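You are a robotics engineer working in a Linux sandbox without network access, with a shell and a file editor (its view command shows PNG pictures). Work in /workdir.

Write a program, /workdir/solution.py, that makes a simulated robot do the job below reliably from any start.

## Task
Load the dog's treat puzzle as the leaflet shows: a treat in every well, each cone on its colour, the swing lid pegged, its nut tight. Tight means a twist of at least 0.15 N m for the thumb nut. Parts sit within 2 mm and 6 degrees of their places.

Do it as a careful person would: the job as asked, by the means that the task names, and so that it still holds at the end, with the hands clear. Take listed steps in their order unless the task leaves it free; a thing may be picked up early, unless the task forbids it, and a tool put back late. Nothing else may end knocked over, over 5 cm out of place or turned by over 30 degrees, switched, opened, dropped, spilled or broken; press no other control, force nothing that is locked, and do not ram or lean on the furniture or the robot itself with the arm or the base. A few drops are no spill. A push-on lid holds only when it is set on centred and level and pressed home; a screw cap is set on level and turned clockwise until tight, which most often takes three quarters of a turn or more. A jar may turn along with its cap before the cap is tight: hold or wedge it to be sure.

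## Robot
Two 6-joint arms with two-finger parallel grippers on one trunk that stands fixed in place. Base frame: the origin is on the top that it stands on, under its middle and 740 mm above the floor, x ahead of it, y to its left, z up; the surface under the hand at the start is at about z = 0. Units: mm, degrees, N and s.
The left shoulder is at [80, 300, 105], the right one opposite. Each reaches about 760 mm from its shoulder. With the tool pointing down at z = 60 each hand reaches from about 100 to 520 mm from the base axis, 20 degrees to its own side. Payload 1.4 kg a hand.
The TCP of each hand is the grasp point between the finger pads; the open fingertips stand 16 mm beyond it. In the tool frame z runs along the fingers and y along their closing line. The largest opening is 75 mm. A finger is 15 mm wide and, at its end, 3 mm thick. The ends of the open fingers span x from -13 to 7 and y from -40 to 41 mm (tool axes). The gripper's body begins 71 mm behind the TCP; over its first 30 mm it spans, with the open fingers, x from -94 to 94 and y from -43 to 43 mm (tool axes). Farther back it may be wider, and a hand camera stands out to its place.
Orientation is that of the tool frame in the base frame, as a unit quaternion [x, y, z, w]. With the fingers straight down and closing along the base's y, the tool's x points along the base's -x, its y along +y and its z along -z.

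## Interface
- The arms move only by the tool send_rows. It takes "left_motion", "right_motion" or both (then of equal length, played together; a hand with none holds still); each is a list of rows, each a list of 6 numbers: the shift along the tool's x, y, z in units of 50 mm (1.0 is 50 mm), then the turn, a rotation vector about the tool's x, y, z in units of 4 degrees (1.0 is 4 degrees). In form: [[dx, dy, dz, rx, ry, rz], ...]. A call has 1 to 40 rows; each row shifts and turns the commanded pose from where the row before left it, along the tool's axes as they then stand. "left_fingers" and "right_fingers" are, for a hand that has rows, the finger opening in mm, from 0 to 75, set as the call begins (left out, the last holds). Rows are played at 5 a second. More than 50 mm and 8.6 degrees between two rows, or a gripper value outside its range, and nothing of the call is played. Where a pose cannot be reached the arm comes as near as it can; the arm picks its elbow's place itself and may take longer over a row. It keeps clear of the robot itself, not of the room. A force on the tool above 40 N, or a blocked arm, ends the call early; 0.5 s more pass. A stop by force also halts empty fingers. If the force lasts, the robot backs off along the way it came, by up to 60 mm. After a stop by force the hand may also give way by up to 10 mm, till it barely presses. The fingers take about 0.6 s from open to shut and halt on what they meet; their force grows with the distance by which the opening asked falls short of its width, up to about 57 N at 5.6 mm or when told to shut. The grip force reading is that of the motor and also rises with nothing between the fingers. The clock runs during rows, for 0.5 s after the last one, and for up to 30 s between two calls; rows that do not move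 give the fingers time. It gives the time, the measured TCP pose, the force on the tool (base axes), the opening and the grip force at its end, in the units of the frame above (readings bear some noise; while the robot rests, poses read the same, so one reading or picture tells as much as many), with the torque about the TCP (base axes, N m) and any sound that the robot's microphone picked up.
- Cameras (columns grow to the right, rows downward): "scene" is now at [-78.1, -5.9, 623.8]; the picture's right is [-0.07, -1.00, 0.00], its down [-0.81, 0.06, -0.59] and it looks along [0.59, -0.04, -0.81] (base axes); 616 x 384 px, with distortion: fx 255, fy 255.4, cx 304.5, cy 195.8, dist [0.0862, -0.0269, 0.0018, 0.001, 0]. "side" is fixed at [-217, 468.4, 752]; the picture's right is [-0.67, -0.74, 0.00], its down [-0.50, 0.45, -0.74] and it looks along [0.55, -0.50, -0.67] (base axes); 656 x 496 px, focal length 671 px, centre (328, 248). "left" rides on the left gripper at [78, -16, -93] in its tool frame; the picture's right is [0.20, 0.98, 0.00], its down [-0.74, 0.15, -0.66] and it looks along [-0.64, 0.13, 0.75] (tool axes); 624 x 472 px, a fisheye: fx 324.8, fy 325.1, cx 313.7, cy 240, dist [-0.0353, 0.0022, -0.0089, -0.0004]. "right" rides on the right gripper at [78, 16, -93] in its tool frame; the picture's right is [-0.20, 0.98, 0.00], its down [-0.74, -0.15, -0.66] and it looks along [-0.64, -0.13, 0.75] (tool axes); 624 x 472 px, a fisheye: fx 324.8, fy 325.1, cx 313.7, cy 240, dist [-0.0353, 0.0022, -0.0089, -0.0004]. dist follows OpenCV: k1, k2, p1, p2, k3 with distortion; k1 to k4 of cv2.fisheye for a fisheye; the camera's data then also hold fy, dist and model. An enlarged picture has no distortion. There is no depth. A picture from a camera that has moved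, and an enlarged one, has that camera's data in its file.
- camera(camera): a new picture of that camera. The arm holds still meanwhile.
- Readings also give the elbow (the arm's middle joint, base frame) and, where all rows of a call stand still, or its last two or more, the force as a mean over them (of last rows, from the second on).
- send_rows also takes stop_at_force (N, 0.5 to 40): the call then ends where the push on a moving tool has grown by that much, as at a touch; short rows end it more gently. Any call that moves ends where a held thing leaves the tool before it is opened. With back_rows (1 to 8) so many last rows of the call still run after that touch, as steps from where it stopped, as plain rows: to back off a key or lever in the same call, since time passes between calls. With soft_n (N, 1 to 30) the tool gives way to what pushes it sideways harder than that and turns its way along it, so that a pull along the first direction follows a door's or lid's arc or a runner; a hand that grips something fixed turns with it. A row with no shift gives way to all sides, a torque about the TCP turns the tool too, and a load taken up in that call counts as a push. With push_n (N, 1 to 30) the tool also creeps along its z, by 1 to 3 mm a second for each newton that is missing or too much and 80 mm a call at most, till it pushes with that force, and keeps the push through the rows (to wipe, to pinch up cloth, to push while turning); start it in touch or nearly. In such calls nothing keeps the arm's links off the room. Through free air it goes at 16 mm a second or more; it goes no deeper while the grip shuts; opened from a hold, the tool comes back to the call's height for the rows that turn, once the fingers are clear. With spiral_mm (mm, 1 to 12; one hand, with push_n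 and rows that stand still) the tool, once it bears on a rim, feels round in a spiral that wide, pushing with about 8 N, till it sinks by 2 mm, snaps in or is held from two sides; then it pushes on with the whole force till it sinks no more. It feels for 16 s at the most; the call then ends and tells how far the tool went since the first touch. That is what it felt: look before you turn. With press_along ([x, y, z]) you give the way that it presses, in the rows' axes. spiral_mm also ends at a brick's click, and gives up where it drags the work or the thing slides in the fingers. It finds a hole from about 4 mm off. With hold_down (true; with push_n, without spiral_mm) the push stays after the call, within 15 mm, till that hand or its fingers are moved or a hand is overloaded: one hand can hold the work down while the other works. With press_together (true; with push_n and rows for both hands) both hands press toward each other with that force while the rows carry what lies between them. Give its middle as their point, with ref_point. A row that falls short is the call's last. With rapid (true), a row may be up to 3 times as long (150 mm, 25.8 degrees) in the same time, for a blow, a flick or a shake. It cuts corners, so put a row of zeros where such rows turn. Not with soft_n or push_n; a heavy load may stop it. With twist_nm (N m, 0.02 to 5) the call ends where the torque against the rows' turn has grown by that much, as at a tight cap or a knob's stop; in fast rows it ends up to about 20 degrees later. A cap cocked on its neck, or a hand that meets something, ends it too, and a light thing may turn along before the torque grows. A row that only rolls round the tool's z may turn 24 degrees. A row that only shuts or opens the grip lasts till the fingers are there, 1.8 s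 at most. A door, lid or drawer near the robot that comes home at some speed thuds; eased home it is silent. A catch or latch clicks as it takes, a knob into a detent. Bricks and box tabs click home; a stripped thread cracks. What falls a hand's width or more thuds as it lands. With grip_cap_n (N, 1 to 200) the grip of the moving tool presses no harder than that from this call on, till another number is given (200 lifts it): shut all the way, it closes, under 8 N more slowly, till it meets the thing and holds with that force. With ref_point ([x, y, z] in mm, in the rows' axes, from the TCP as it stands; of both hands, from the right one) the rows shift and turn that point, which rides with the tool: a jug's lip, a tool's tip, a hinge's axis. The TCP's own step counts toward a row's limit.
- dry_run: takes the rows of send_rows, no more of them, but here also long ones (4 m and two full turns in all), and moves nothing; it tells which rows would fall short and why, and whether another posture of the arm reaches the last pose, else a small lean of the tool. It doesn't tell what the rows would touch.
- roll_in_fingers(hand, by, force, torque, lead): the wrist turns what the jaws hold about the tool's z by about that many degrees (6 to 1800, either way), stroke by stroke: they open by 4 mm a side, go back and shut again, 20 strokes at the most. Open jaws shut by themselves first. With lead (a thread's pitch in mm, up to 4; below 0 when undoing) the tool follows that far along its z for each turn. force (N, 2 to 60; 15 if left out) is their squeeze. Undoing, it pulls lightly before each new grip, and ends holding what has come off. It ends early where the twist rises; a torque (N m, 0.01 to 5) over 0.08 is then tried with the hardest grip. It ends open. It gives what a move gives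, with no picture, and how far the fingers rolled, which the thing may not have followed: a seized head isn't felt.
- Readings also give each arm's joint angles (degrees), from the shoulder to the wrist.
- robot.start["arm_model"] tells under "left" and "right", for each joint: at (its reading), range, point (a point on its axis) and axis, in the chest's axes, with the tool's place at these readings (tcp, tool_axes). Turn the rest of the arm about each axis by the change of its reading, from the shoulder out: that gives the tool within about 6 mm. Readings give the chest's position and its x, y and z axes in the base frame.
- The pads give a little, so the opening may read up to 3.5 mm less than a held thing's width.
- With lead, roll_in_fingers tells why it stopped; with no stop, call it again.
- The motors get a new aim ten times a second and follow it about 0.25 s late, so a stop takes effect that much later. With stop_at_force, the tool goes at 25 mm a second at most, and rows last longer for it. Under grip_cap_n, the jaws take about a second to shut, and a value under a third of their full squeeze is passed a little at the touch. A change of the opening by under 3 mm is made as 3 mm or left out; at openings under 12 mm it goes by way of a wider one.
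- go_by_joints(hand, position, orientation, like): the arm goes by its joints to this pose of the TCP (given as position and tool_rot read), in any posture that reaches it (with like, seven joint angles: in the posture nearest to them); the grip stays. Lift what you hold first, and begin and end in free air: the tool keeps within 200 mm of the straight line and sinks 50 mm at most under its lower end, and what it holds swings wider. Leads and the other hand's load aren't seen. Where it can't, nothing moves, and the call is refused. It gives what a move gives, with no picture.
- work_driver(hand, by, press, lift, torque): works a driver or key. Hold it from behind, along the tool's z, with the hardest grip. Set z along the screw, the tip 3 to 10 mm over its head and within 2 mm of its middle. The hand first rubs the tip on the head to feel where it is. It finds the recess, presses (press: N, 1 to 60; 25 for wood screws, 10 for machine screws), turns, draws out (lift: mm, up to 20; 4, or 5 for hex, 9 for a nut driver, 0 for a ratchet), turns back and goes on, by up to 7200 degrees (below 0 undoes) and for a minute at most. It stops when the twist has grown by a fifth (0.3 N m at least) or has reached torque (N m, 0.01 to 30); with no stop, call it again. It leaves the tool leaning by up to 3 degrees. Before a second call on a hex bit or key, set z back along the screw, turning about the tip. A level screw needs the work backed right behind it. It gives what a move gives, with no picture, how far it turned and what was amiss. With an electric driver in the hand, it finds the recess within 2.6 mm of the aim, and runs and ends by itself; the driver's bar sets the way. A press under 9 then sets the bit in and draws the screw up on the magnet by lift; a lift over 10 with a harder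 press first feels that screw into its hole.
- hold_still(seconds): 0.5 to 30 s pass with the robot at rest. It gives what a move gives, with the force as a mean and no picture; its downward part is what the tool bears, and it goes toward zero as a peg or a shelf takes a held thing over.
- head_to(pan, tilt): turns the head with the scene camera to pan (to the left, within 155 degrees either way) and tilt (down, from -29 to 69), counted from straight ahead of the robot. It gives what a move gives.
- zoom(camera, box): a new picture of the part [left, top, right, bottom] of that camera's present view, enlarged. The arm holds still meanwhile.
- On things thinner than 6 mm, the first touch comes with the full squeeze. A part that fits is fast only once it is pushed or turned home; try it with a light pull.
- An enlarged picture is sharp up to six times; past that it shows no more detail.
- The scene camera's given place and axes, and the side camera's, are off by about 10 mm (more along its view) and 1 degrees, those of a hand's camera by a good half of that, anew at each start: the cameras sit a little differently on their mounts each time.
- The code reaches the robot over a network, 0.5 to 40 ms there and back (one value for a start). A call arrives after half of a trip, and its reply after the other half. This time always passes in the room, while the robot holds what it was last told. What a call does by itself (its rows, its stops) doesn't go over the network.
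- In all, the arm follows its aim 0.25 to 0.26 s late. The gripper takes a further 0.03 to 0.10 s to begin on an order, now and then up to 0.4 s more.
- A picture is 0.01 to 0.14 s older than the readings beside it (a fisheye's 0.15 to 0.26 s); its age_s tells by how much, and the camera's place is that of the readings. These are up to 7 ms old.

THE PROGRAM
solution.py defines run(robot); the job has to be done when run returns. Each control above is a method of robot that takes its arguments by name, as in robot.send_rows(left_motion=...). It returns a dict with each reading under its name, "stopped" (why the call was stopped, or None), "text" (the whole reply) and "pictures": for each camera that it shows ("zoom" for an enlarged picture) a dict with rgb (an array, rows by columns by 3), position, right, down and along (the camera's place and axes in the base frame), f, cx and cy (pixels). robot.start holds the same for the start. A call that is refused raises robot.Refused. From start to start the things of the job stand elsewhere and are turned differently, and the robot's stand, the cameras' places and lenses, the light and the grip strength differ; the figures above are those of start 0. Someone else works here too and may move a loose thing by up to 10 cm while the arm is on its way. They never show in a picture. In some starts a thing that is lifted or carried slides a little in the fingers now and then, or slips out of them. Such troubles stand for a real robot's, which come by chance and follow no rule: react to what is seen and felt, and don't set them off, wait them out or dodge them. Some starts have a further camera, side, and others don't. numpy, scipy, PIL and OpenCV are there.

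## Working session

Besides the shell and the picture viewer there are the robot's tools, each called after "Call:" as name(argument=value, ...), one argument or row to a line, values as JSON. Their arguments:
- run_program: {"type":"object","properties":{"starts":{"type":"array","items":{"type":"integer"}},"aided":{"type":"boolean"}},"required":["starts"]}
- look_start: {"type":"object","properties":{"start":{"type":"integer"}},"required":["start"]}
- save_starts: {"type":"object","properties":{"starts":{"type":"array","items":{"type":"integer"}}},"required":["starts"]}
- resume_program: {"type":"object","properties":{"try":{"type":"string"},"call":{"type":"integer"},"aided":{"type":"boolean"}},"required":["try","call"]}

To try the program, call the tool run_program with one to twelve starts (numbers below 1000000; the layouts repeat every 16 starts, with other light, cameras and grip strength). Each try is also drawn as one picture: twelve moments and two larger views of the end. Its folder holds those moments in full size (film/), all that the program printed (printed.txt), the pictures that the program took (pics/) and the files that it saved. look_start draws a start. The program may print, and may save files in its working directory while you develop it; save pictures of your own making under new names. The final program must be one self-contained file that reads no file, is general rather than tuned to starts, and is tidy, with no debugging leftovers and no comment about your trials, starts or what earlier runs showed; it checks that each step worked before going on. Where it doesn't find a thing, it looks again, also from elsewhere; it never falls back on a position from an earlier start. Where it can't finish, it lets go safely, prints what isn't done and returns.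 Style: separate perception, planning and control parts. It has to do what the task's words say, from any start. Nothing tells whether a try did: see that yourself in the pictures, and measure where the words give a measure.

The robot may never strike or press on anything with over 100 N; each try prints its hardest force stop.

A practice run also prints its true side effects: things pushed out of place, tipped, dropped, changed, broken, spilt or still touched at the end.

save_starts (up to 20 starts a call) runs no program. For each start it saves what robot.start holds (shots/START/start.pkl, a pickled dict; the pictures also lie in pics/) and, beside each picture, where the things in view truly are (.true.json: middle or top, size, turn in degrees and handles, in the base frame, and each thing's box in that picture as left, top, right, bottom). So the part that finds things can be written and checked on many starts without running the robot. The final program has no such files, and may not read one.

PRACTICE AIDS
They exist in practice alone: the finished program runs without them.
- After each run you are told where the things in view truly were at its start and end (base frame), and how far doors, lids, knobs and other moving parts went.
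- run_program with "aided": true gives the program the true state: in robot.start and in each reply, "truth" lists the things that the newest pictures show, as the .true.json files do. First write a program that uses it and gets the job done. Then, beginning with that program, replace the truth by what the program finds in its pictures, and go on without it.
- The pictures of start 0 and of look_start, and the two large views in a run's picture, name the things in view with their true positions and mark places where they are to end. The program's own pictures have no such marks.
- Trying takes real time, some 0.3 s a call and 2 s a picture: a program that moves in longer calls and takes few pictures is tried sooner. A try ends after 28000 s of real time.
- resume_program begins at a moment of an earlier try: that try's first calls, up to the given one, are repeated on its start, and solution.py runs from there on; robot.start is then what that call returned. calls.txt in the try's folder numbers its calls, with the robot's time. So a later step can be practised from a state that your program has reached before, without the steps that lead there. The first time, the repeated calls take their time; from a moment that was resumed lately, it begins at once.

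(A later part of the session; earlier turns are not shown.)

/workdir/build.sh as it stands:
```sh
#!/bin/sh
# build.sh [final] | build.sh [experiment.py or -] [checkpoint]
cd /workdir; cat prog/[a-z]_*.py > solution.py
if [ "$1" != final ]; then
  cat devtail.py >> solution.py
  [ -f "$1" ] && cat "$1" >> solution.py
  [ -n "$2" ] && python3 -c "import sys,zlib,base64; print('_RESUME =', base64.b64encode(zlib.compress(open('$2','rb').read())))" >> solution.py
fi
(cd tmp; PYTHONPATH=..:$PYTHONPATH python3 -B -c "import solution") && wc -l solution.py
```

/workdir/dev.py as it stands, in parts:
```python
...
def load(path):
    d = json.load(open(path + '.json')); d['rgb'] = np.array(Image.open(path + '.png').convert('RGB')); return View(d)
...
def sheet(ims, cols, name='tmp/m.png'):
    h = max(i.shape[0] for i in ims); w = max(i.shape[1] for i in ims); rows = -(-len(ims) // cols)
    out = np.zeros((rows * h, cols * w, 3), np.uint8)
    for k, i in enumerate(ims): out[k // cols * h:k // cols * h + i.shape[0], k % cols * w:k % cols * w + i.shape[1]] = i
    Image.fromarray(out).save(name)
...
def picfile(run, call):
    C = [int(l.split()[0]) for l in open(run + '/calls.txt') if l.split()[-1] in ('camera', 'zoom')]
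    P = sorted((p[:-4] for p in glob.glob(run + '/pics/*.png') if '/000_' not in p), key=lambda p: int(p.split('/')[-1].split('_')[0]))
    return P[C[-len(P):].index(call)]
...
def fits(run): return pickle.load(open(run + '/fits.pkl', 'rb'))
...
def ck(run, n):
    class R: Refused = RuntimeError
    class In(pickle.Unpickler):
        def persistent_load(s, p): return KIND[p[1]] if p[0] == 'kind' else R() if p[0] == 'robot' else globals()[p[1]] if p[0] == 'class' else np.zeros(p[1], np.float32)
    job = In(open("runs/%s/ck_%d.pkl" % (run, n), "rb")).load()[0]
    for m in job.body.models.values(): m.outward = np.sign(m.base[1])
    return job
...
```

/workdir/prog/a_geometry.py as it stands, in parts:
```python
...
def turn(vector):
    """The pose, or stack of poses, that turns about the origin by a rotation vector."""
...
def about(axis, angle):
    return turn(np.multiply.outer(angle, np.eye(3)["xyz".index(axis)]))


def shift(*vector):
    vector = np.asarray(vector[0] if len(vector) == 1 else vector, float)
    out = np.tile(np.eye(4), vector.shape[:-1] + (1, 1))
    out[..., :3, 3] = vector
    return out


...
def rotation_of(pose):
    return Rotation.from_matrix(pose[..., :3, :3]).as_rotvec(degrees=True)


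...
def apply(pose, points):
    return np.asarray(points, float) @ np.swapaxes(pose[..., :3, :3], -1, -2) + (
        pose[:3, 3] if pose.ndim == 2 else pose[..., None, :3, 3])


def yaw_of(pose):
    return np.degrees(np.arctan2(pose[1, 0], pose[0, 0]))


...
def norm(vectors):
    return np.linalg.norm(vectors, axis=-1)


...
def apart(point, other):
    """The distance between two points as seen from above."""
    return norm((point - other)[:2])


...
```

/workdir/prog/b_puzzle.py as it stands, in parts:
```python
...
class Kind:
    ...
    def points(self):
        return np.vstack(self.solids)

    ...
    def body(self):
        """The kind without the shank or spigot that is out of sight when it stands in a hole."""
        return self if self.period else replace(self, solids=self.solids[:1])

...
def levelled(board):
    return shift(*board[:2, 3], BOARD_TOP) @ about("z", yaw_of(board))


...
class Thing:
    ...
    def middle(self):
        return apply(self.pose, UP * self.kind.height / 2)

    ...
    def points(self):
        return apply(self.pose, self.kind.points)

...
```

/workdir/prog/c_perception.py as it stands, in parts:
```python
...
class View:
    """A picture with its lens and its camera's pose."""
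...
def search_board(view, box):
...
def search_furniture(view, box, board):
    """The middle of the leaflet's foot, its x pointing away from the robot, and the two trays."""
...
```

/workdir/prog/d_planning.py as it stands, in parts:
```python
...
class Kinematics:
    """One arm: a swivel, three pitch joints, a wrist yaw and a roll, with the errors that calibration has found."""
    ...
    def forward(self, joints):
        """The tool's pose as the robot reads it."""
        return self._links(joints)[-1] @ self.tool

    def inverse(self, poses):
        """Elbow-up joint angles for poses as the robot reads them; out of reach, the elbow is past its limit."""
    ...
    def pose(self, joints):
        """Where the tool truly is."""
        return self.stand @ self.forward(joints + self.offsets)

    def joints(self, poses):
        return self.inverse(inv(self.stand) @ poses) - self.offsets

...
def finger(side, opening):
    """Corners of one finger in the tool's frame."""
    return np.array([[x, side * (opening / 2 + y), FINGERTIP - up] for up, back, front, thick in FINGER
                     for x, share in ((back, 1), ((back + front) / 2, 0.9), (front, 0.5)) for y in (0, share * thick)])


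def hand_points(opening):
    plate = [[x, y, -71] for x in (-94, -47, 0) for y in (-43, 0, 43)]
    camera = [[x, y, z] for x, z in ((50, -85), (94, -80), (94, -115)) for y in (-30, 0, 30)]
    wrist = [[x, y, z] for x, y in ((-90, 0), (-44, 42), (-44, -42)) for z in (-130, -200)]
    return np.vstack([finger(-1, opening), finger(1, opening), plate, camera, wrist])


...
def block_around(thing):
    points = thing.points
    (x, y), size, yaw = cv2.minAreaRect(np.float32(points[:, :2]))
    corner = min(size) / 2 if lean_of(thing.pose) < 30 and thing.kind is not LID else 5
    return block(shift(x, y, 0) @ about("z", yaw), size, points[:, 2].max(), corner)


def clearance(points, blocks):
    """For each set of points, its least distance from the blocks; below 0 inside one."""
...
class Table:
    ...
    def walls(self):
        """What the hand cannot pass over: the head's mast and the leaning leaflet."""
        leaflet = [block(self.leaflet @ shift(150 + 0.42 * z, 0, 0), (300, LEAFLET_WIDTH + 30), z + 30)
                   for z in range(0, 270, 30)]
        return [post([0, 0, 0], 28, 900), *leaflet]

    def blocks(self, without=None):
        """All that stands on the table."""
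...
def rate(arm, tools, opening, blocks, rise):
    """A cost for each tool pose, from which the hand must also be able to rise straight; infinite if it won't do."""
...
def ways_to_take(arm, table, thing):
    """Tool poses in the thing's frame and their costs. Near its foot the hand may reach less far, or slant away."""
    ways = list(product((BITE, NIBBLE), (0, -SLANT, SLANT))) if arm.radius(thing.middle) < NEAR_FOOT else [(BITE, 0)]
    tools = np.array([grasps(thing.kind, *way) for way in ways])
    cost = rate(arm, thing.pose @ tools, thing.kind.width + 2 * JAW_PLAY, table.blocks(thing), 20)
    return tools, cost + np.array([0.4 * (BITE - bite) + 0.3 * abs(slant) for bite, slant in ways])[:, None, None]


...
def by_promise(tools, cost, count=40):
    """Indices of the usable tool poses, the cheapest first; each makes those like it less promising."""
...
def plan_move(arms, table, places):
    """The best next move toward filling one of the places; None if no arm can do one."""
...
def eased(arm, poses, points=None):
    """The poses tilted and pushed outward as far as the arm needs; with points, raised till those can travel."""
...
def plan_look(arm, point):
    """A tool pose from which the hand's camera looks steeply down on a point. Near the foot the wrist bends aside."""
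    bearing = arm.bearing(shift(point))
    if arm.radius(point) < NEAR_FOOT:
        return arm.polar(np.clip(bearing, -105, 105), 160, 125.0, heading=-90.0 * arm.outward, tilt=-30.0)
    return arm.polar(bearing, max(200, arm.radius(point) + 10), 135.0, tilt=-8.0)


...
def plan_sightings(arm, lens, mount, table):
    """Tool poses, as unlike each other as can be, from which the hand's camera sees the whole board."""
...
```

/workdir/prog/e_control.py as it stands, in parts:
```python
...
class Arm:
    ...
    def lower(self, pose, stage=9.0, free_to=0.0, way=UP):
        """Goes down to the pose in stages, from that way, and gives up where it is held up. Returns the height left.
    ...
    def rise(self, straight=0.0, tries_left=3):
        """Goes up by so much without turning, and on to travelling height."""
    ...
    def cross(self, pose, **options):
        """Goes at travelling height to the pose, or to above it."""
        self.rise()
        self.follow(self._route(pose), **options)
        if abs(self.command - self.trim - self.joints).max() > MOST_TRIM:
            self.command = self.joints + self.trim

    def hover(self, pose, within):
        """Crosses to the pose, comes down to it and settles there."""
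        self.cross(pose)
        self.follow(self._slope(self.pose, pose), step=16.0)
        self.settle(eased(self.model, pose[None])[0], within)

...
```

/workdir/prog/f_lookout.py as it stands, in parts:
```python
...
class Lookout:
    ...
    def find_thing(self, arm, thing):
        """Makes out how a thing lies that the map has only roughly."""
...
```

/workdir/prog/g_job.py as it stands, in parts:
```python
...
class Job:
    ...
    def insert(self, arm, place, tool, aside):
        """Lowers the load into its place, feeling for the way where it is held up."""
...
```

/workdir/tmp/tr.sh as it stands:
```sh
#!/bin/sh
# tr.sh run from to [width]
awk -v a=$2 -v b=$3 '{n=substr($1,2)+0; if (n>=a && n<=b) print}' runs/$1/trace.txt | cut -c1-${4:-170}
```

```bash
cd /workdir; PYTHONPATH=.:$PYTHONPATH python3 - <<'E'
from dev import *
st=pickle.load(open('shots/87/start.pkl','rb'))
class R: start=st; Refused=RuntimeError
job=Job(R()); t=job.table; arm=job.body.arms['right']; m=arm.model
v=View(st['pictures']['scene']); t.board=search_board(v,BOARD_BOX); t.leaflet,t.trays=search_furniture(v,TABLE_BOX,t.board)
print('leaflet',t.leaflet[:2,3],yaw_of(t.leaflet))
F=fits('runs/046_start87')
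def best(c): return max([f for f in F if f['call']==c],key=lambda f:f['share']*np.sqrt(f['edges']))
for c in (32,35,38,41,44,47,50,53,56,85,88,92): print(c,m.inverse(best(c)['cam']@inv(arm.mount)), (best(c)['cam']@inv(arm.mount))[:3,3])
m.offsets=np.array([-0.1,0.4,-1.4,9.2,1.4,-1.2]); m.stand=shift(m.base+UP*-16.1)@turn([-0.4,-0.5,0])@shift(-m.base)
t.board=levelled(best(81)['pose']); print(t.board[:3,3])
arm.width=75
for p in plan_sightings(m,arm.lens,arm.mount,t)[::-1]:
    e=eased(m,p[None],arm.points)[0]
    print(m.joints(e),e[:3,3],m.forward(m.joints(e))[:3,3],clearance(apply(e[None],arm.points),t.walls()))
E
```

```text
leaflet [522.5  20. ] 6.000000000000001
32 [34.63 17.66 90.37 76.61 81.26 63.01] [280.99 -69.36 107.92]
35 [ 65.09  31.73  58.37  75.89 101.5   39.47] [246.12  87.47 145.77]
38 [46.17 15.9  89.55 69.79 89.91 -0.08] [281.76 -68.47 108.54]
41 [ 27.6   32.24  57.83  76.35  78.42 -39.57] [438.15 -95.37 144.43]
44 [ 60.27   4.86 105.9   74.04  98.64 -60.32] [ 239.15 -112.49  107.5 ]
47 [ 50.5   25.56  76.    76.78  85.2  -70.55] [321.74 -25.25 109.53]
50 [ 44.13  -3.86 102.74  77.14  72.49 -76.44] [ 240.27 -111.93  144.5 ]
53 [ 52.14   8.67  97.65  69.39 107.44  75.89] [263.15 -53.25 109.35]
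56 [38.54 17.89 90.07 76.68 81.3  62.91] [265.59 -54.31 107.85]
85 [31.41  4.62 95.71 76.54 79.46 61.22] [267.06 -93.3  152.14]
88 [61.35 44.63 42.92 78.67 90.75 38.05] [264.06 125.78 121.46]
92 [45.69 15.98 79.53 72.9  87.83  0.72] [297.72 -46.39 151.1 ]
[350.93   2.4   32.  ]
[31.48  4.82 94.99 77.22 79.33 61.06] [ 240.25 -112.52  145.  ] [266.63 -92.77 154.54] [50.]
[61.36 42.08 46.6  77.54 90.92 38.34] [247.87  86.94 109.04] [260.87 119.49 124.69] [50.]
[45.59 16.17 78.14 72.56 87.92  0.66] [281.87 -69.31 145.  ] [303.02 -42.33 156.25] [50.]
[ 30.2   42.65  46.23  77.7   84.99 -36.63] [439.29 -97.4  109.04] [467.19 -76.19 120.53] [50.]
[ 26.72  19.47  73.93  64.95  76.23 -38.7 ] [ 395.17 -120.94  145.  ] [ 423.49 -102.36  161.75] [50.]
[ 63.    -8.13 107.28  77.83  96.46 -56.65] [ 198.63 -155.74  145.  ] [ 210.   -126.78  150.77] [50.]
[ 43.92   8.46  95.44  63.87  70.43 -75.38] [281.87 -69.31 108.61] [302.68 -44.27 123.99] [50.]
```

```bash
cd /workdir; PYTHONPATH=.:$PYTHONPATH python3 - <<'E'
from dev import *
st=pickle.load(open('shots/87/start.pkl','rb'))
class R: start=st; Refused=RuntimeError
job=Job(R()); t=job.table; arm=job.body.arms['right']; m=arm.model
for pos,q,j in (([485.4, -64.8, 118.5],[-0.549, 0.822, 0.032, 0.149],[30.4, 44.7, 43.5, 74.7, 85.4, -36.4]),([488.8, -64.3, 115.9],[-0.551, 0.82, 0.038, 0.151],[30.0, 45.8, 42.3, 75.0, 84.6, -36.9])):
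    T=shift(pos)@turn(Rotation.from_quat(q).as_rotvec(degrees=True))
    print(m.inverse(T), j, gap(m.forward(np.array(j)),T))
for e in (60,50,45,40,35,30,25,20,10,2): 
    T=m.forward(np.array([0,45,e,75+45-e,90,0.])); print(e,T[:3,3], norm((T[:3,3]-m.points[1])), m.inverse(T))
print(m.points)
E
```

```text
[ 30.41  44.93  43.15  74.98  85.4  -36.39] [30.4, 44.7, 43.5, 74.7, 85.4, -36.4] [ 0.11 -0.    0.39  0.09 -0.15  0.  ]
[ 30.01  45.61  42.56  74.74  84.55 -36.98] [30.0, 45.8, 42.3, 75.0, 84.6, -36.9] [-0.18 -0.27 -0.43 -0.12  0.15 -0.09]
60 [ 538.48 -299.83   42.88] 462.77875397697653 [ 0. 45. 60. 60. 90.  0.]
50 [ 535.6  -299.83   86.75] 456.0660431107635 [ 0. 45. 50. 70. 90.  0.]
45 [ 531.3  -299.83  108.32] 451.4132654779736 [ 0. 45. 45. 75. 90.  0.]
40 [ 525.14 -299.83  129.44] 445.90771821943815 [ 0. 45. 40. 80. 90.  0.]
35 [ 517.17 -299.83  149.94] 439.56012633779335 [ 0. 45. 35. 85. 90.  0.]
30 [ 507.43 -299.83  169.67] 432.3828706332865 [ 0. 45. 30. 90. 90.  0.]
25 [ 496.02 -299.82  188.48] 424.3899715834827 [ 0. 45. 25. 95. 90.  0.]
20 [ 483.01 -299.82  206.22] 415.59707208290257 [  0.  45.  20. 100.  90.   0.]
10 [ 452.61 -299.82  237.97] 395.68184845654605 [  0.    41.33  17.52 106.16  90.     0.  ]
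2 [ 424.6  -299.82  259.26] 377.6010968221788 [  0.    33.51  25.52 105.97  90.     0.  ]
[[  59.9  -299.8    64.2 ]
 [  79.9  -299.74  105.1 ]
 [ 186.3  -299.78  346.8 ]
 [ 436.91 -299.83  374.9 ]
 [ 476.38 -299.83  300.9 ]
 [ 436.88 -299.78  265.61]]
```

```bash
cd /workdir; grep -h "at its end" runs/04[56]*/trace.txt | cut -c1-260 | head; cat > solution.py <<'E'
import numpy as np
from scipy.spatial.transform import Rotation
def run(robot):
    s = robot.start
    R = Rotation.from_quat(s['right_tool_rot']).as_matrix()
    out = np.array([np.cos(np.radians(30)), np.sin(np.radians(30)), 0])
    for name, w in (('out', out), ('in', -out), ('up', [0, 0, 1]), ('down', [0, 0, -1])):
        d = R.T @ w * 5 / 50
        print(name, robot.dry_run(right_motion=[[*d, 0, 0, 0]] * 20)['text'][:420])
    for k in range(2):
        r = robot.send_rows(right_motion=[[0] * 6] * 5)
        print(r['right_position'], r['right_joint angles'], r['right_ft_force'], r['text'][:200])
    for k in range(3):
        r = robot.send_rows(right_motion=[[*(R.T @ -out * 10 / 50), 0, 0, 0], [0] * 6, [0] * 6])
        print(r['right_position'], r['right_joint angles'], r['right_ft_force'])
E
```

```text
[96 223s] send_rows | right hand out of reach, approached as far as the arm can: row 1 (row 1: joint 4 at its end (1 is at the shoulder); short by 11.0 mm and 3.0 degrees) right joints allow a turn about the tool's z of: [0.0, -80.0]
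[99 228s] send_rows | right hand out of reach, approached as far as the arm can: row 2 (row 2: joint 4 at its end (1 is at the shoulder); short by 10.0 mm and 2.0 degrees) right joints allow a turn about the tool's z of: [10.0, -80.0]
[101 232s] send_rows | right hand out of reach, approached as far as the arm can: row 4 (row 4: joint 4 at its end (1 is at the shoulder); short by 19.0 mm and 3.0 degrees) right joints allow a turn about the tool's z of: [10.0, -90.0]
[102 233s] send_rows | right hand out of reach, approached as far as the arm can: row 4 (row 4: joint 4 at its end (1 is at the shoulder); short by 19.0 mm and 3.0 degrees) right joints allow a turn about the tool's z of: [10.0, -90.0]
[342 500s] send_rows | right hand out of reach, approached as far as the arm can: row 1 (row 1: joint 4 at its end (1 is at the shoulder); short by 6.0 mm and 4.0 degrees) right joints allow a turn about the tool's z of: [0.0, -10.0]
```

Call:
resume_program(
  try="046_start87",
  call=95,
)

```text
start 87: the program ran to its end; ended at 229 s after 9 calls; force stops 0; side effects: none; picture: runs/051_start87/film.png
truly, at the start (base frame, mm): puzzle board middle [297.0, -55.0, 33.0], turned 7.0 degrees; round dog treat middle [275.0, 365.0, 12.0], turned -90.0 degrees; round dog treat middle [272.0, 142.0, 8.0], turned -140.0 degrees; round dog treat middle [224.0, 141.0, 8.0], turned -61.0 degrees; round dog treat middle [320.0, 179.0, 12.0], turned -55.0 degrees; round dog treat middle [453.0, 351.0, 12.0], turned -57.0 degrees; red hiding cone middle [334.0, 351.0, 24.0], turned 140.0 degrees; yellow hiding cone middle [432.0, 282.0, 24.0], turned 76.0 degrees; green hiding cone middle [446.0, 189.0, 24.0], turned -129.0 degrees; swing lid middle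 [410.0, -305.0, 10.0], turned -90.0 degrees; spacer ring middle [340.0, -225.0, 9.0], turned -90.0 degrees; locking peg middle [305.0, -325.0, 25.0], turned -90.0 degrees; locking peg middle [305.0, -387.0, 25.0], turned -90.0 degrees; thumb nut middle [142.0, -218.0, 11.0], turned -105.0 degrees; treat puzzle parts tray middle [350.0, 285.0, 6.0], turned -90.0 degrees; treat puzzle parts tray middle [350.0, -305.0, 9.0], turned -90.0 degrees
truly, at the end (base frame, mm): puzzle board middle [346.0, 19.0, 33.0], turned 5.0 degrees; round dog treat middle [275.0, 365.0, 12.0], turned -90.0 degrees; round dog treat middle [272.0, 142.0, 8.0], turned -140.0 degrees; round dog treat middle [224.0, 141.0, 8.0], turned -61.0 degrees; round dog treat middle [320.0, 179.0, 12.0], turned -55.0 degrees; round dog treat middle [453.0, 351.0, 12.0], turned -57.0 degrees; red hiding cone middle [334.0, 351.0, 24.0], turned 140.0 degrees; yellow hiding cone middle [432.0, 282.0, 24.0], turned 76.0 degrees; green hiding cone middle [446.0, 189.0, 24.0], turned -129.0 degrees; swing lid middle [410.0, -305.0, 10.0], turned -90.0 degrees; spacer ring middle [340.0, -225.0, 9.0], turned -90.0 degrees; locking peg middle [305.0, -325.0, 25.0], turned -90.0 degrees; locking peg middle [305.0, -387.0, 25.0], turned -90.0 degrees; thumb nut middle [142.0, -218.0, 11.0], turned -105.0 degrees; teal t-shirt middle [184.0, 596.0, 46.0], its own corners (two of the hem, then the upper outer ends) [[141.0, 498.0, 2.0], [160.0, 530.0, 1.0], [224.0, 500.0, 30.0], [209.0, 500.0, 4.0]], the middle of its top edge [205.0, 655.0, 79.0], 13% lying open; treat puzzle leaflet middle [612.0, 25.0, 133.0], turned -86.0 degrees
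out right hand would fall short: row 3, 5, 7, 9, 11, 13, 15, 17, 19 (row 3: joint 4 at its end (1 is at the shoulder); short by 6.0 mm and 0.0 degrees; no clear posture reaches the last pose from here; it does with the tool turned by [-11.0, -27.0, -4.0] degrees about the base axes)
in every row is in reach
up right hand would fall short: row 2, 4, 6, 8, 10, 12, 14, 16, 18, 20 (row 2: joint 4 at its end (1 is at the shoulder); short by 4.0 mm and 0.0 degrees; no clear posture reaches the last pose from here; it does with the tool turned by [-11.0, -27.0, -4.0] degrees about the base axes)
down every row is in reach
[488.8, -64.3, 115.9] [30.0, 45.8, 0.0, 42.3, 75.0, 84.6, -36.9] [0.3, -0.1, -2.1] time_s: 223.7
left_position: [122.4, 534.1, 198.9]
left_tool_rot: [-0.602, 0.791, 0.076, 0.083]
left_ft_force: [0.5, 0.3, -0.5]
left_mean force: [0.21, 0.2, -0.3]
left_moment: [0.03, -0.05, 0.03]
left
[488.8, -64.3, 115.9] [30.0, 45.8, 0.0, 42.3, 75.0, 84.6, -36.9] [0.6, 0.6, -2.2] time_s: 225.2
left_position: [122.4, 534.2, 199.0]
left_tool_rot: [-0.602, 0.791, 0.076, 0.083]
left_ft_force: [-0.6, 0.0, -0.5]
left_mean force: [0.18, 0.3, -0.4]
left_moment: [0.04, -0.05, -0.01]
le
[468.5, -75.7, 119.7] [30.0, 42.1, 0.0, 47.4, 76.5, 84.6, -36.9] [3.6, 2.5, -0.2]
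[447.0, -88.0, 118.0] [30.1, 38.7, 0.0, 53.3, 77.6, 84.6, -36.9] [4.4, 3.0, 1.5]
[430.5, -98.2, 119.4] [30.0, 35.7, 0.0, 57.8, 78.4, 84.6, -36.9] [4.2, 2.6, 1.1]
```

```bash
cd /workdir; python3 - <<'E'
import re,glob,numpy as np
np.set_printoptions(precision=1,suppress=True,linewidth=200)
rows=[]
for p in sorted(glob.glob('runs/0[34]*/trace.txt')):
    s=open(p).read()
    c=re.findall(r'calibrate misfit ([\d.]+).*?dq \[(.*?)\]',s)
    c=[(float(a),np.array(b.split(),float)) for a,b in c if float(a)<2]
    if len(c)>=2:
        rows.append((p.split('/')[1],c[-2][1],c[-1][1],s.count('at its end'),s.count('SETBACK')))
D=np.array([[r[1],r[2]] for r in rows]).reshape(-1,6)
print(len(D),D.mean(0),D.std(0),D.min(0),D.max(0))
for r in sorted(rows,key=lambda r:-max(r[1][3],r[2][3]))[:14]: print(r)
print()
for r in rows:
    if r[3]: print(r)
E
tmp/tr.sh 046_start90 325 365 220 | grep -v locate_board
```

```text
126 [-0.1  0.6 -0.7  1.1 -0.1 -0.9] [0.1 0.4 0.4 2.4 1.3 1.9] [-0.6 -0.1 -1.5 -2.9 -2.7 -5.2] [0.2 1.5 0.7 9.2 3.3 3.8]
('046_start87', array([-0.1,  0.4, -1.4,  9.2,  1.4, -1.2]), array([-0. ,  0.3, -0.7,  2.4, -0.4,  0.2]), 4, 4)
('035_start55', array([-0. ,  0.4, -0.8,  2.3, -0.6,  0.2]), array([ 0.2,  0.3, -0.2,  8.2,  1.1, -1. ]), 0, 1)
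('036_start71', array([-0.2,  0.4, -0.8,  2.3, -0.4,  0.1]), array([ 0.1,  0.2,  0. ,  8. ,  1.1, -1. ]), 0, 0)
('047_start87', array([-0.1,  0.1, -0.9,  2.7, -0.5,  0.2]), array([ 0.1,  0.1,  0.1,  8. ,  0.7, -1.3]), 0, 0)
('032_start39', array([-0.1,  0.6, -0.9,  2.4, -0.4, -0. ]), array([ 0.1,  0.2,  0.7,  7.5,  0.8, -1. ]), 0, 12)
('046_start103', array([-0.1,  0.2, -0.7,  2.2, -0.5, -0.1]), array([ 0.1, -0. ,  0.7,  7.5,  0.8, -1.1]), 0, 2)
('032_start32', array([ 0.1,  0.8, -0.5, -0.5, -0.6,  3.8]), array([-0.1,  0.1, -1.1,  6. , -1.4, -0.2]), 0, 0)
('045_start80', array([ 0. ,  0.9, -0.3, -0.8, -0.6,  3.5]), array([-0. , -0. , -1. ,  6. , -1.4, -0.3]), 0, 1)
('035_start48', array([ 0. ,  0.7, -0.2, -0.8, -0.5,  3.3]), array([-0. , -0.1, -0.9,  5.9, -1.4, -0.1]), 0, 0)
('036_start64', array([ 0.2,  0.6, -0.1, -0.8, -0.7,  3.6]), array([-0.2, -0.1, -0.1,  5.2, -1.3, -0.4]), 0, 0)
('045_start66', array([ 0.1,  0.2, -0.5,  1.8, -1.1,  1.9]), array([ 0.2,  0.3, -1.3,  4.4,  1.7,  3. ]), 0, 0)
('032_start34', array([-0. ,  0.3, -0.3,  1.5, -1.1,  1.7]), array([ 0.2,  0.1, -1.1,  4.3,  1.9,  2.7]), 0, 0)
('035_start50', array([ 0. ,  0.1, -0.4,  1.7, -1. ,  1.9]), array([ 0.2,  0.2, -1.1,  4.3,  1.9,  2.7]), 0, 4)
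('036_start79', array([ 0. ,  0.1, -0.7, -0.9,  1.4,  0.1]), array([ 0. ,  0.4, -1. ,  4. ,  3.3, -1.7]), 0, 1)

('035_start56', array([ 0.1,  0.9, -0.8, -0.6,  2.2, -0.8]), array([ 0.1,  0.9, -0.9,  1.4, -0.3,  0.5]), 1, 12)
('046_start87', array([-0.1,  0.4, -1.4,  9.2,  1.4, -1.2]), array([-0. ,  0.3, -0.7,  2.4, -0.4,  0.2]), 4, 4)
('046_start90', array([-0. ,  0.5, -0.4, -1.6, -1.5,  0.9]), array([-0. ,  1.2, -0.5,  2.5,  0.8, -4.9]), 1, 3)
[328 480s] locate_held peg q=0.82/47/7 [-0.7  0.7  0.6 -0.7 -0.2 -0.2]
[329 480s] lid_offset [-0.4  0.3 -0. ] q=0.96/25/1
[333 490s] settle [ 0.5 -0.1 -0.7  0.  -0.1  0.1] trim [-0.2 -0.8  0.2  0.1 -0.   0.1]
[334 490s] locate_held peg q=0.78/64/7 [ 4.4  0.4  1.7 -1.  10.6 -0.4]
[337 494s] settle [-0.3  0.2  1.3  0.5  0.2 -0. ] trim [-0.3 -0.9  0.2  0.1 -0.5  0. ]
[338 494s] locate_held peg q=0.67/61/7 [ 2.  -0.5  2.5  1.1  6.8 -0.1]
[342 500s] send_rows | right hand out of reach, approached as far as the arm can: row 1 (row 1: joint 4 at its end (1 is at the shoulder); short by 6.0 mm and 4.0 degrees) right joints allow a turn about the tool's z of:
[342 500s] SETBACK the right arm fell short of its aim
[344 504s] SETBACK the right arm has no way to bring the peg to its place
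[344 504s] SETBACK the right arm has no way to bring the peg to its place
[345 504s] locate_held peg q=0.81/45/7 [ -6.8  -0.1  -3.7  -0.5 -17.3   0.2]
[349 512s] settle [ 0.2  0.9 -0.6 -0.1  0.4  0.1] trim [-0.1  0.2 -0.3  0.1 -0.3 -0.3]
[351 515s] lower left -0.0 [-0.1  0. ]
[364 527s] survey peg(142,-1|0.9) thumb nut(113,-123|0.0) spacer(354,-129|0.0) red cone(445,475|0.0) yellow cone(341,284|0.0) green cone(427,271|0.0)
[364 527s] plan_move ==== right peg from [142.   -1.1   0. ] to (-90.0, 36.0) cost 5.0
```

```bash
cd /workdir; cat prog/[a-e]_*.py > solution.py; python3 - <<'E'
import pickle
st=pickle.load(open('/workdir/shots/87/start.pkl','rb'))
open('/workdir/solution.py','a').write('\nST=%r\n'%{k:st[k] for k in ('arm_model','chest position')}+'''
def run(robot):
    np.set_printoptions(precision=1, suppress=True)
    m = Kinematics(ST, 'right')
    def show(r): print(r['time_s'], r['right_position'], r['right_joint angles'], r['right_moment'], r['stopped'], [l for l in r['text'].split('\\n') if not l.startswith(('left_', 'right_', 'chest', 'head', 'time'))])
    show(robot.start)
    def go(q):
        T = m.forward(np.array(q, float))
        print('aim', q, T[:3, 3])
        show(robot.go_by_joints(hand='right', position=T[:3, 3].tolist(), orientation=Rotation.from_matrix(T[:3, :3]).as_quat().tolist(), like=np.insert(q, 2, 0.).tolist()))
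    q = np.array([30, 38, 50, 70, 85, -37.])
    go(q)
    for d in ([0, -5, 8, 0, 0, 0], [0, -10, 16, 3, 0, 0], [0, -10, 16, 6, 0, 0], [0, -10, 16, 9, 0, 0], [0, -10, 16, 12, 0, 0], [0, -10, 16, 15, 0, 0], [0, -10, 16, 12, 0, 0], [0, -10, 16, 6, 0, 0]):
        n = np.array([30, 38, 50, 70, 85, -37.]) + d
        P = m.forward(np.array([q, n])); s = inv(P[0]) @ P[1]; q = n
        print('rows to', n); show(robot.send_rows(right_motion=[np.r_[s[:3, 3] / 50, rotation_of(s) / 4].tolist()] + [[0] * 6] * 3))
    go(q)
''')
E
```

```text
(no output)
```

Call:
resume_program(
  try="046_start87",
  call=95,
)

```text
start 87: the program ran to its end; ended at 234 s after 10 calls; force stops 0; side effects: none; picture: runs/052_start87/film.png
truly, at the start (base frame, mm): puzzle board middle [297.0, -55.0, 33.0], turned 7.0 degrees; round dog treat middle [275.0, 365.0, 12.0], turned -90.0 degrees; round dog treat middle [272.0, 142.0, 8.0], turned -140.0 degrees; round dog treat middle [224.0, 141.0, 8.0], turned -61.0 degrees; round dog treat middle [320.0, 179.0, 12.0], turned -55.0 degrees; round dog treat middle [453.0, 351.0, 12.0], turned -57.0 degrees; red hiding cone middle [334.0, 351.0, 24.0], turned 140.0 degrees; yellow hiding cone middle [432.0, 282.0, 24.0], turned 76.0 degrees; green hiding cone middle [446.0, 189.0, 24.0], turned -129.0 degrees; swing lid middle [410.0, -305.0, 10.0], turned -90.0 degrees; spacer ring middle [340.0, -225.0, 9.0], turned -90.0 degrees; locking peg middle [305.0, -325.0, 25.0], turned -90.0 degrees; locking peg middle [305.0, -387.0, 25.0], turned -90.0 degrees; thumb nut middle [142.0, -218.0, 11.0], turned -105.0 degrees; treat puzzle parts tray middle [350.0, 285.0, 6.0], turned -90.0 degrees; treat puzzle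 parts tray middle [350.0, -305.0, 9.0], turned -90.0 degrees
truly, at the end (base frame, mm): puzzle board middle [346.0, 19.0, 33.0], turned 5.0 degrees; round dog treat middle [275.0, 365.0, 12.0], turned -90.0 degrees; round dog treat middle [272.0, 142.0, 8.0], turned -140.0 degrees; round dog treat middle [224.0, 141.0, 8.0], turned -61.0 degrees; round dog treat middle [320.0, 179.0, 12.0], turned -55.0 degrees; round dog treat middle [453.0, 351.0, 12.0], turned -57.0 degrees; red hiding cone middle [334.0, 351.0, 24.0], turned 140.0 degrees; yellow hiding cone middle [432.0, 282.0, 24.0], turned 76.0 degrees; green hiding cone middle [446.0, 189.0, 24.0], turned -129.0 degrees; swing lid middle [410.0, -305.0, 10.0], turned -90.0 degrees; spacer ring middle [340.0, -225.0, 9.0], turned -90.0 degrees; locking peg middle [305.0, -325.0, 25.0], turned -90.0 degrees; locking peg middle [305.0, -387.0, 25.0], turned -90.0 degrees; thumb nut middle [142.0, -218.0, 11.0], turned -105.0 degrees; teal t-shirt middle [184.0, 596.0, 46.0], its own corners (two of the hem, then the upper outer ends) [[141.0, 498.0, 2.0], [160.0, 530.0, 1.0], [224.0, 500.0, 30.0], [209.0, 500.0, 4.0]], the middle of its top edge [205.0, 655.0, 79.0], 13% lying open; treat puzzle parts tray middle [350.0, -305.0, 9.0], turned -90.0 degrees
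222.1 [488.8, -64.3, 115.9] [30.0, 45.8, 0.0, 42.3, 75.0, 84.6, -36.9] [0.39, -0.65, -0.02] None ["right joints allow a turn about the tool's z of: [20.0, -80.0]"]
aim [ 30.  38.  50.  70.  85. -37.] [484.5 -68.4 144.2]
222.9 [486.3, -68.6, 144.2] [29.9, 38.6, 0.0, 48.9, 70.5, 85.1, -37.0] [-0.02, -0.02, 0.03] None []
rows to [ 30.  33.  58.  70.  85. -37.]
224.2 [460.9, -81.7, 142.8] [30.0, 33.3, 0.0, 57.4, 70.3, 85.0, -36.9] [-0.03, 0.07, -0.02] None ["right joints allow a turn about the tool's z of: [160.0, -80.0]"]
rows to [ 30.  28.  66.  73.  85. -37.]
225.5 [424.0, -101.9, 136.0] [30.1, 28.6, 0.0, 65.4, 73.2, 84.8, -36.9] [0.01, 0.02, 0.0] None ["right joints allow a turn about the tool's z of: [160.0, -80.0]"]
rows to [ 30.  28.  66.  76.  85. -37.]
226.9 [413.2, -107.7, 134.8] [30.2, 28.5, 0.0, 65.6, 75.9, 85.0, -36.8] [0.04, -0.04, 0.0] None ["right joints allow a turn about the tool's z of: [160.0, -80.0]"]
rows to [ 30.  28.  66.  79.  85. -37.]
228.2 [401.7, -115.4, 137.3] [30.1, 28.1, 0.0, 65.6, 79.1, 84.9, -36.9] [-0.01, 0.02, -0.05] None ["right joints allow a turn about the tool's z of: [160.0, -80.0]"]
rows to [ 30.  28.  66.  82.  85. -37.]
229.5 [396.8, -118.0, 135.1] [30.2, 28.1, 0.0, 66.2, 79.9, 85.0, -36.8] [0.05, -0.14, 0.0] None ["right joints allow a turn about the tool's z of: [160.0, -80.0]"]
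rows to [ 30.  28.  66.  85.  85. -37.]
230.8 [398.5, -117.2, 137.5] [30.1, 28.1, 0.0, 65.6, 80.0, 85.0, -36.9] [0.15, -0.32, -0.03] None ["right joints allow a turn about the tool's z of: [160.0, -80.0]"]
rows to [ 30.  28.  66.  82.  85. -37.]
232.2 [399.0, -117.5, 137.4] [30.1, 28.1, 0.0, 65.7, 79.9, 85.1, -36.9] [0.09, -0.09, -0.01] None ["right joints allow a turn about the tool's z of: [160.0, -80.0]"]
rows to [ 30.  28.  66.  76.  85. -37.]
233.5 [412.1, -111.0, 137.1] [30.0, 28.2, 0.0, 65.6, 76.5, 85.2, -36.9] [-0.03, 0.0, 0.0] None ["right joints allow a turn about the tool's z of: [160.0, -80.0]"]
aim [ 30.  28.  66.  76.  85. -37.] [ 412.2 -110.1  136.6]
234.2 [411.4, -110.4, 137.7] [30.1, 28.1, 0.0, 65.6, 76.5, 85.2, -36.9] [0.0, -0.03, 0.0] None []
```

```bash
cd /workdir; cat tmp/t33.py; PYTHONPATH=.:$PYTHONPATH python3 - <<'E'
from dev import *
run='runs/046_start107'
ims=[]
for c in (118,124,148,149,672):
    try: ims.append(cv2.resize(np.array(Image.open(picfile(run,c)+'.png').convert('RGB')),(560,424)))
    except Exception as e: print(c,e)
sheet(ims,3)
job=ck('046_start107',115); t=job.table
m=plan_move(job.body.models,t,[p for p in job.steps[0] if not p.done])
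arm=job.body.models[m.side]
opt,cost=ways_to_take(arm,t,m.thing); tot=cost+m.onward[:,None]
for k,i in enumerate(by_promise(m.thing.pose@opt,tot,8)):
    T=m.thing.pose@opt[i]; pts=apply(T,hand_points(35)); n=2*len(finger(1,35))
    print(i,round(tot[i],2),'y',T[:3,1],'z',T[:3,2],[(th.kind.name,round(float(clearance(pts[None,:n],[block_around(th)])[0]),1)) for th in t.loose if th is not m.thing and apart(th.middle,m.thing.middle)<90])
print([(th.kind.name,th.middle) for th in t.loose if apart(th.middle,m.thing.middle)<90])
E
```

```text
exec(open('dev.py').read())
ims=[]
for a in sys.argv[1:]:
    r,c=a.split(':'); im=np.array(Image.open(picfile('runs/'+r,int(c))+'.png').convert('RGB')); s=500/max(im.shape[:2]); ims.append(cv2.resize(im,None,fx=s,fy=s,interpolation=cv2.INTER_AREA))
sheet(ims,3)
148 148 is not in list
(np.int64(0), np.int64(36), np.int64(20)) 0.51 y [0.57 0.82 0.  ] z [ 0. -0. -1.] [('green cone', 5.0), ('yellow cone', 7.2)]
(np.int64(0), np.int64(35), np.int64(0)) 0.67 y [-0.42  0.91  0.  ] z [ 0.08  0.04 -1.  ] [('green cone', 6.2), ('yellow cone', 5.8)]
(np.int64(0), np.int64(35), np.int64(22)) 1.29 y [0.09 1.   0.  ] z [ 0.09 -0.01 -1.  ] [('green cone', 15.9), ('yellow cone', 2.3)]
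(np.int64(0), np.int64(37), np.int64(14)) 1.78 y [ 0.82 -0.57  0.  ] z [ 0.05  0.07 -1.  ] [('green cone', 1.8), ('yellow cone', 23.5)]
(np.int64(0), np.int64(35), np.int64(16)) 1.79 y [ 1.   -0.09  0.  ] z [-0.01 -0.09 -1.  ] [('green cone', 1.2), ('yellow cone', 18.6)]
(np.int64(0), np.int64(37), np.int64(5)) 1.82 y [-0.98 -0.18  0.  ] z [ 0.02 -0.09 -1.  ] [('green cone', 1.8), ('yellow cone', 9.3)]
(np.int64(0), np.int64(35), np.int64(19)) 1.32 y [0.76 0.64 0.  ] z [ 0.06 -0.07 -1.  ] [('green cone', 2.3), ('yellow cone', 6.7)]
(np.int64(0), np.int64(35), np.int64(4)) 1.88 y [-1.    0.09  0.  ] z [ 0.01  0.09 -1.  ] [('green cone', 1.2), ('yellow cone', 19.9)]
[('treat', array([391.17, 231.74,  11.5 ])), ('green cone', array([438.73, 225.55,  24.  ])), ('yellow cone', array([410.47, 285.35,  24.  ]))]
```

View /workdir/tmp/m.png

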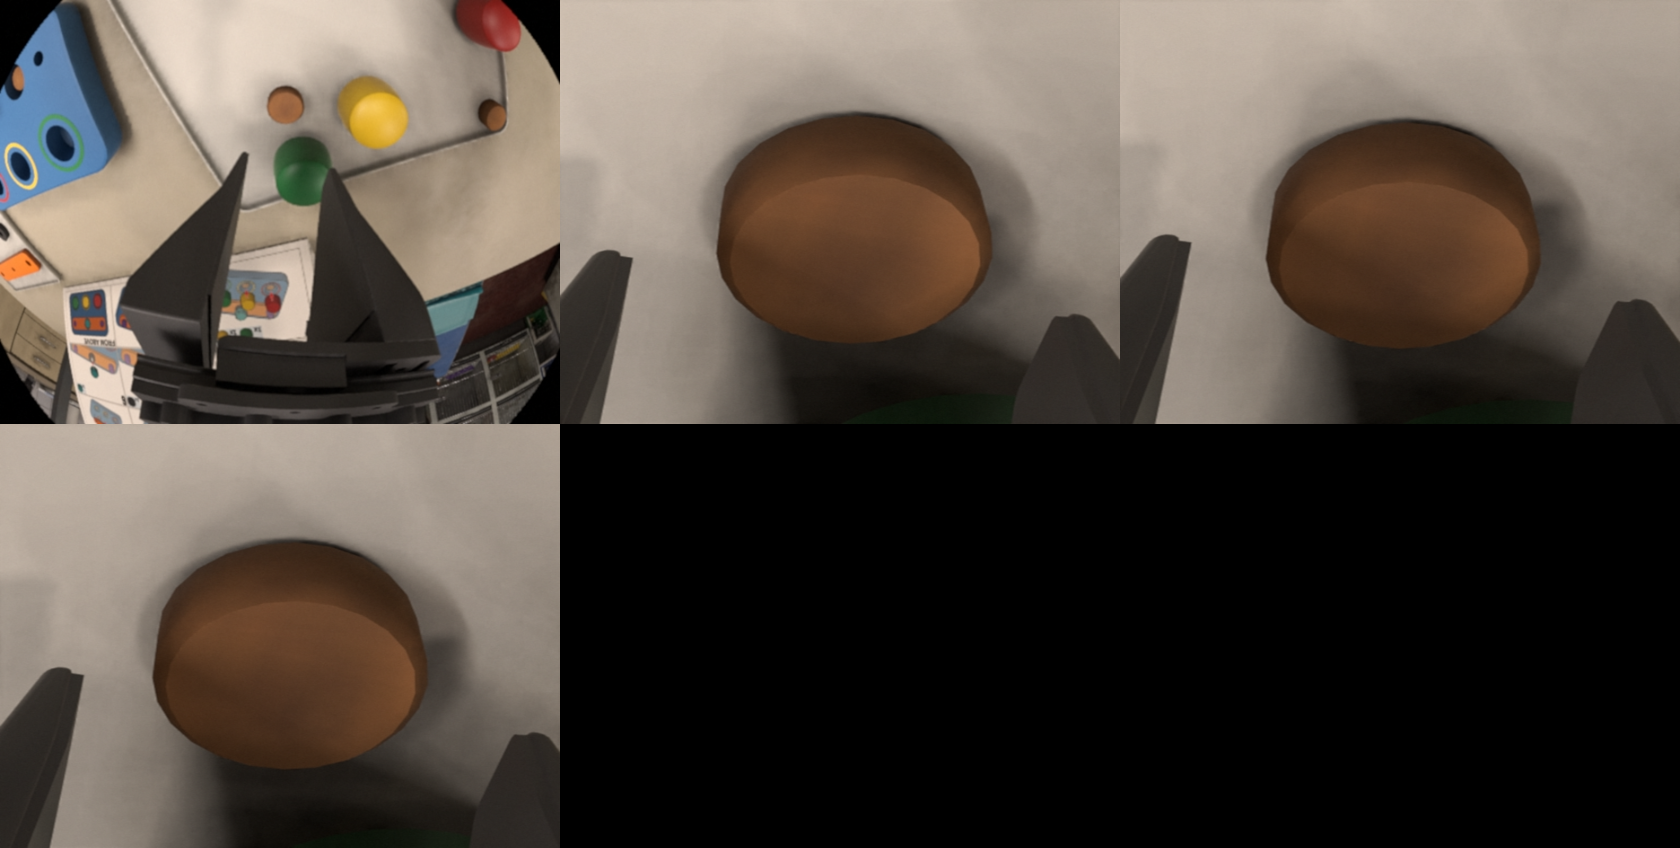

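```bash
cd /workdir; cat > exp/e31.py <<'E'
def _work(job):
    arm = job.body.use('left'); t = job.table
    cone = [x for x in t.loose if x.kind.name == 'red cone'][0]
    def see():
        arm.cross(plan_look(arm.model, cone.middle), opening=35)
        job.lookout.find_thing(arm, cone)
    see()
    for x, y in ((-46, 24), (-42, 24), (-38, 24), (-34, 24), (-5, 61), (-5, 57), (-5, 53), (-5, 49), (14, 55), (14, 51), (14, 47), (34, 22), (30, 22)):
        tools = shift(*cone.middle[:2], 8.5 + FINGERTIP) @ about('z', np.arange(0, 360, 10.0)) @ DOWN @ shift(-x, -y, 0)
        cost = rate(arm.model, tools, 35, t.blocks(cone), 40)
        tool = tools[cost.argmin()]
        arm.hover(shift(0, 0, 42) @ tool, within=0.8)
        left = arm.lower(tool, stage=6)
        before = cone.middle
        at = apply(inv(arm.pose), cone.middle)
        arm.rise(straight=45)
        see()
        print('cone at', (x, y), at[:2], 'cost %.1f left %.1f' % (cost.min(), left), 'moved', tool[:3, :3].T @ (cone.middle - before))
Job.work = _work
E
./build.sh exp/e31.py runs/046_start107/ck_115.pkl
```

```text
2102 solution.py
```

Call:
resume_program(
  try="046_start107",
  call=115,
)

```text
start 107: the program ran to its end; ended at 479 s after 221 calls; force stops 0; side effects: none; picture: runs/053_start107/film.png
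truly, at the start (base frame, mm): puzzle board middle [271.0, -5.0, 33.0], turned 78.0 degrees; round dog treat middle [300.0, 221.0, 12.0], turned 151.0 degrees; round dog treat middle [141.0, 333.0, 8.0], turned -135.0 degrees; round dog treat middle [113.0, 205.0, 8.0], turned -94.0 degrees; round dog treat middle [448.0, 394.0, 12.0], turned 53.0 degrees; round dog treat middle [349.0, 228.0, 12.0], turned 81.0 degrees; red hiding cone middle [364.0, 394.0, 24.0], turned 30.0 degrees; yellow hiding cone middle [412.0, 285.0, 24.0], turned -90.0 degrees; green hiding cone middle [440.0, 225.0, 24.0], turned -80.0 degrees; swing lid middle [412.0, -314.0, 10.0], turned -93.0 degrees; spacer ring middle [347.0, -230.0, 9.0], turned -93.0 degrees; locking peg middle [306.0, -328.0, 25.0], turned -93.0 degrees; locking peg middle [302.0, -390.0, 25.0], turned -93.0 degrees; thumb nut middle [183.0, -248.0, 11.0], turned -168.0 degrees; treat puzzle parts tray middle [350.0, 285.0, 6.0], turned -90.0 degrees; treat puzzle parts tray middle [352.0, -311.0, 9.0], turned -93.0 degrees
truly, at the end (base frame, mm): puzzle board middle [271.0, -5.0, 33.0], turned 78.0 degrees; round dog treat middle [392.0, 231.0, 12.0], turned 141.0 degrees; round dog treat middle [141.0, 333.0, 8.0], turned -135.0 degrees; round dog treat middle [113.0, 205.0, 8.0], turned -94.0 degrees; round dog treat middle [448.0, 394.0, 12.0], turned 53.0 degrees; round dog treat middle [246.0, 50.0, 17.0], turned 41.0 degrees; red hiding cone middle [366.0, 394.0, 24.0], turned 26.0 degrees; yellow hiding cone middle [412.0, 285.0, 24.0], turned -90.0 degrees; green hiding cone middle [440.0, 225.0, 24.0], turned -80.0 degrees; swing lid middle [412.0, -314.0, 10.0], turned -93.0 degrees; spacer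 ring middle [347.0, -230.0, 9.0], turned -93.0 degrees; locking peg middle [306.0, -328.0, 25.0], turned -93.0 degrees; locking peg middle [302.0, -390.0, 25.0], turned -93.0 degrees; thumb nut middle [183.0, -248.0, 11.0], turned -168.0 degrees; teal t-shirt middle [184.0, 596.0, 46.0], its own corners (two of the hem, then the upper outer ends) [[141.0, 498.0, 2.0], [160.0, 530.0, 1.0], [224.0, 500.0, 30.0], [209.0, 500.0, 4.0]], the middle of its top edge [205.0, 655.0, 79.0], 13% lying open; treat puzzle parts tray middle [352.0, -311.0, 9.0], turned -93.0 degrees
cone at (-46, 24) [-46.7  24.1] cost 0.1 left 3.3 moved [ 0.3  1.2 -0.3]
cone at (-42, 24) [-46.2  23.1] cost 0.1 left 7.1 moved [-0.9 -0.2  0.1]
cone at (-38, 24) [-39.8  24.3] cost 0.1 left 10.6 moved [-0.8  0.5  0.3]
cone at (-34, 24) [-43.1  24. ] cost 0.1 left 14.4 moved [-2.1 -0.6 -0.2]
cone at (-5, 61) [-4.8 60.9] cost 0.1 left -0.1 moved [-0.1 -0.5 -0.1]
cone at (-5, 57) [-4.4 56.4] cost 0.1 left 0.5 moved [0.5 0.5 0.1]
cone at (-5, 53) [-5.1 53. ] cost 0.1 left -0.4 moved [-0.2 -0.1 -0.2]
cone at (-5, 49) [-4.3 49.1] cost 0.1 left 0.5 moved [-0.   0.   0.5]
cone at (14, 55) [13.4 54.7] cost 0.1 left 1.9 moved [ 0.1  0.3 -0.3]
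cone at (14, 51) [13.8 51.3] cost 0.1 left 0.4 moved [-0.6 -0.5 -0.2]
cone at (14, 47) [13.7 46.8] cost 0.1 left 1.4 moved [-0.1  0.5  0.1]
cone at (34, 22) [33.2 22.3] cost 0.1 left -0.3 moved [ 0.4 -0.4  0.2]
cone at (30, 22) [29.8 22.4] cost 0.1 left 0.9 moved [ 1.1  0.6 -0.2]
Not done: treat not in its place, treat not in its place, treat not in its place, treat not in its place, swing lid not in its place, peg not in its place, peg not in its place, spacer not in its place, thumb nut not in its place, red cone not in its place, yellow cone not in its place, green cone not in its place.
```

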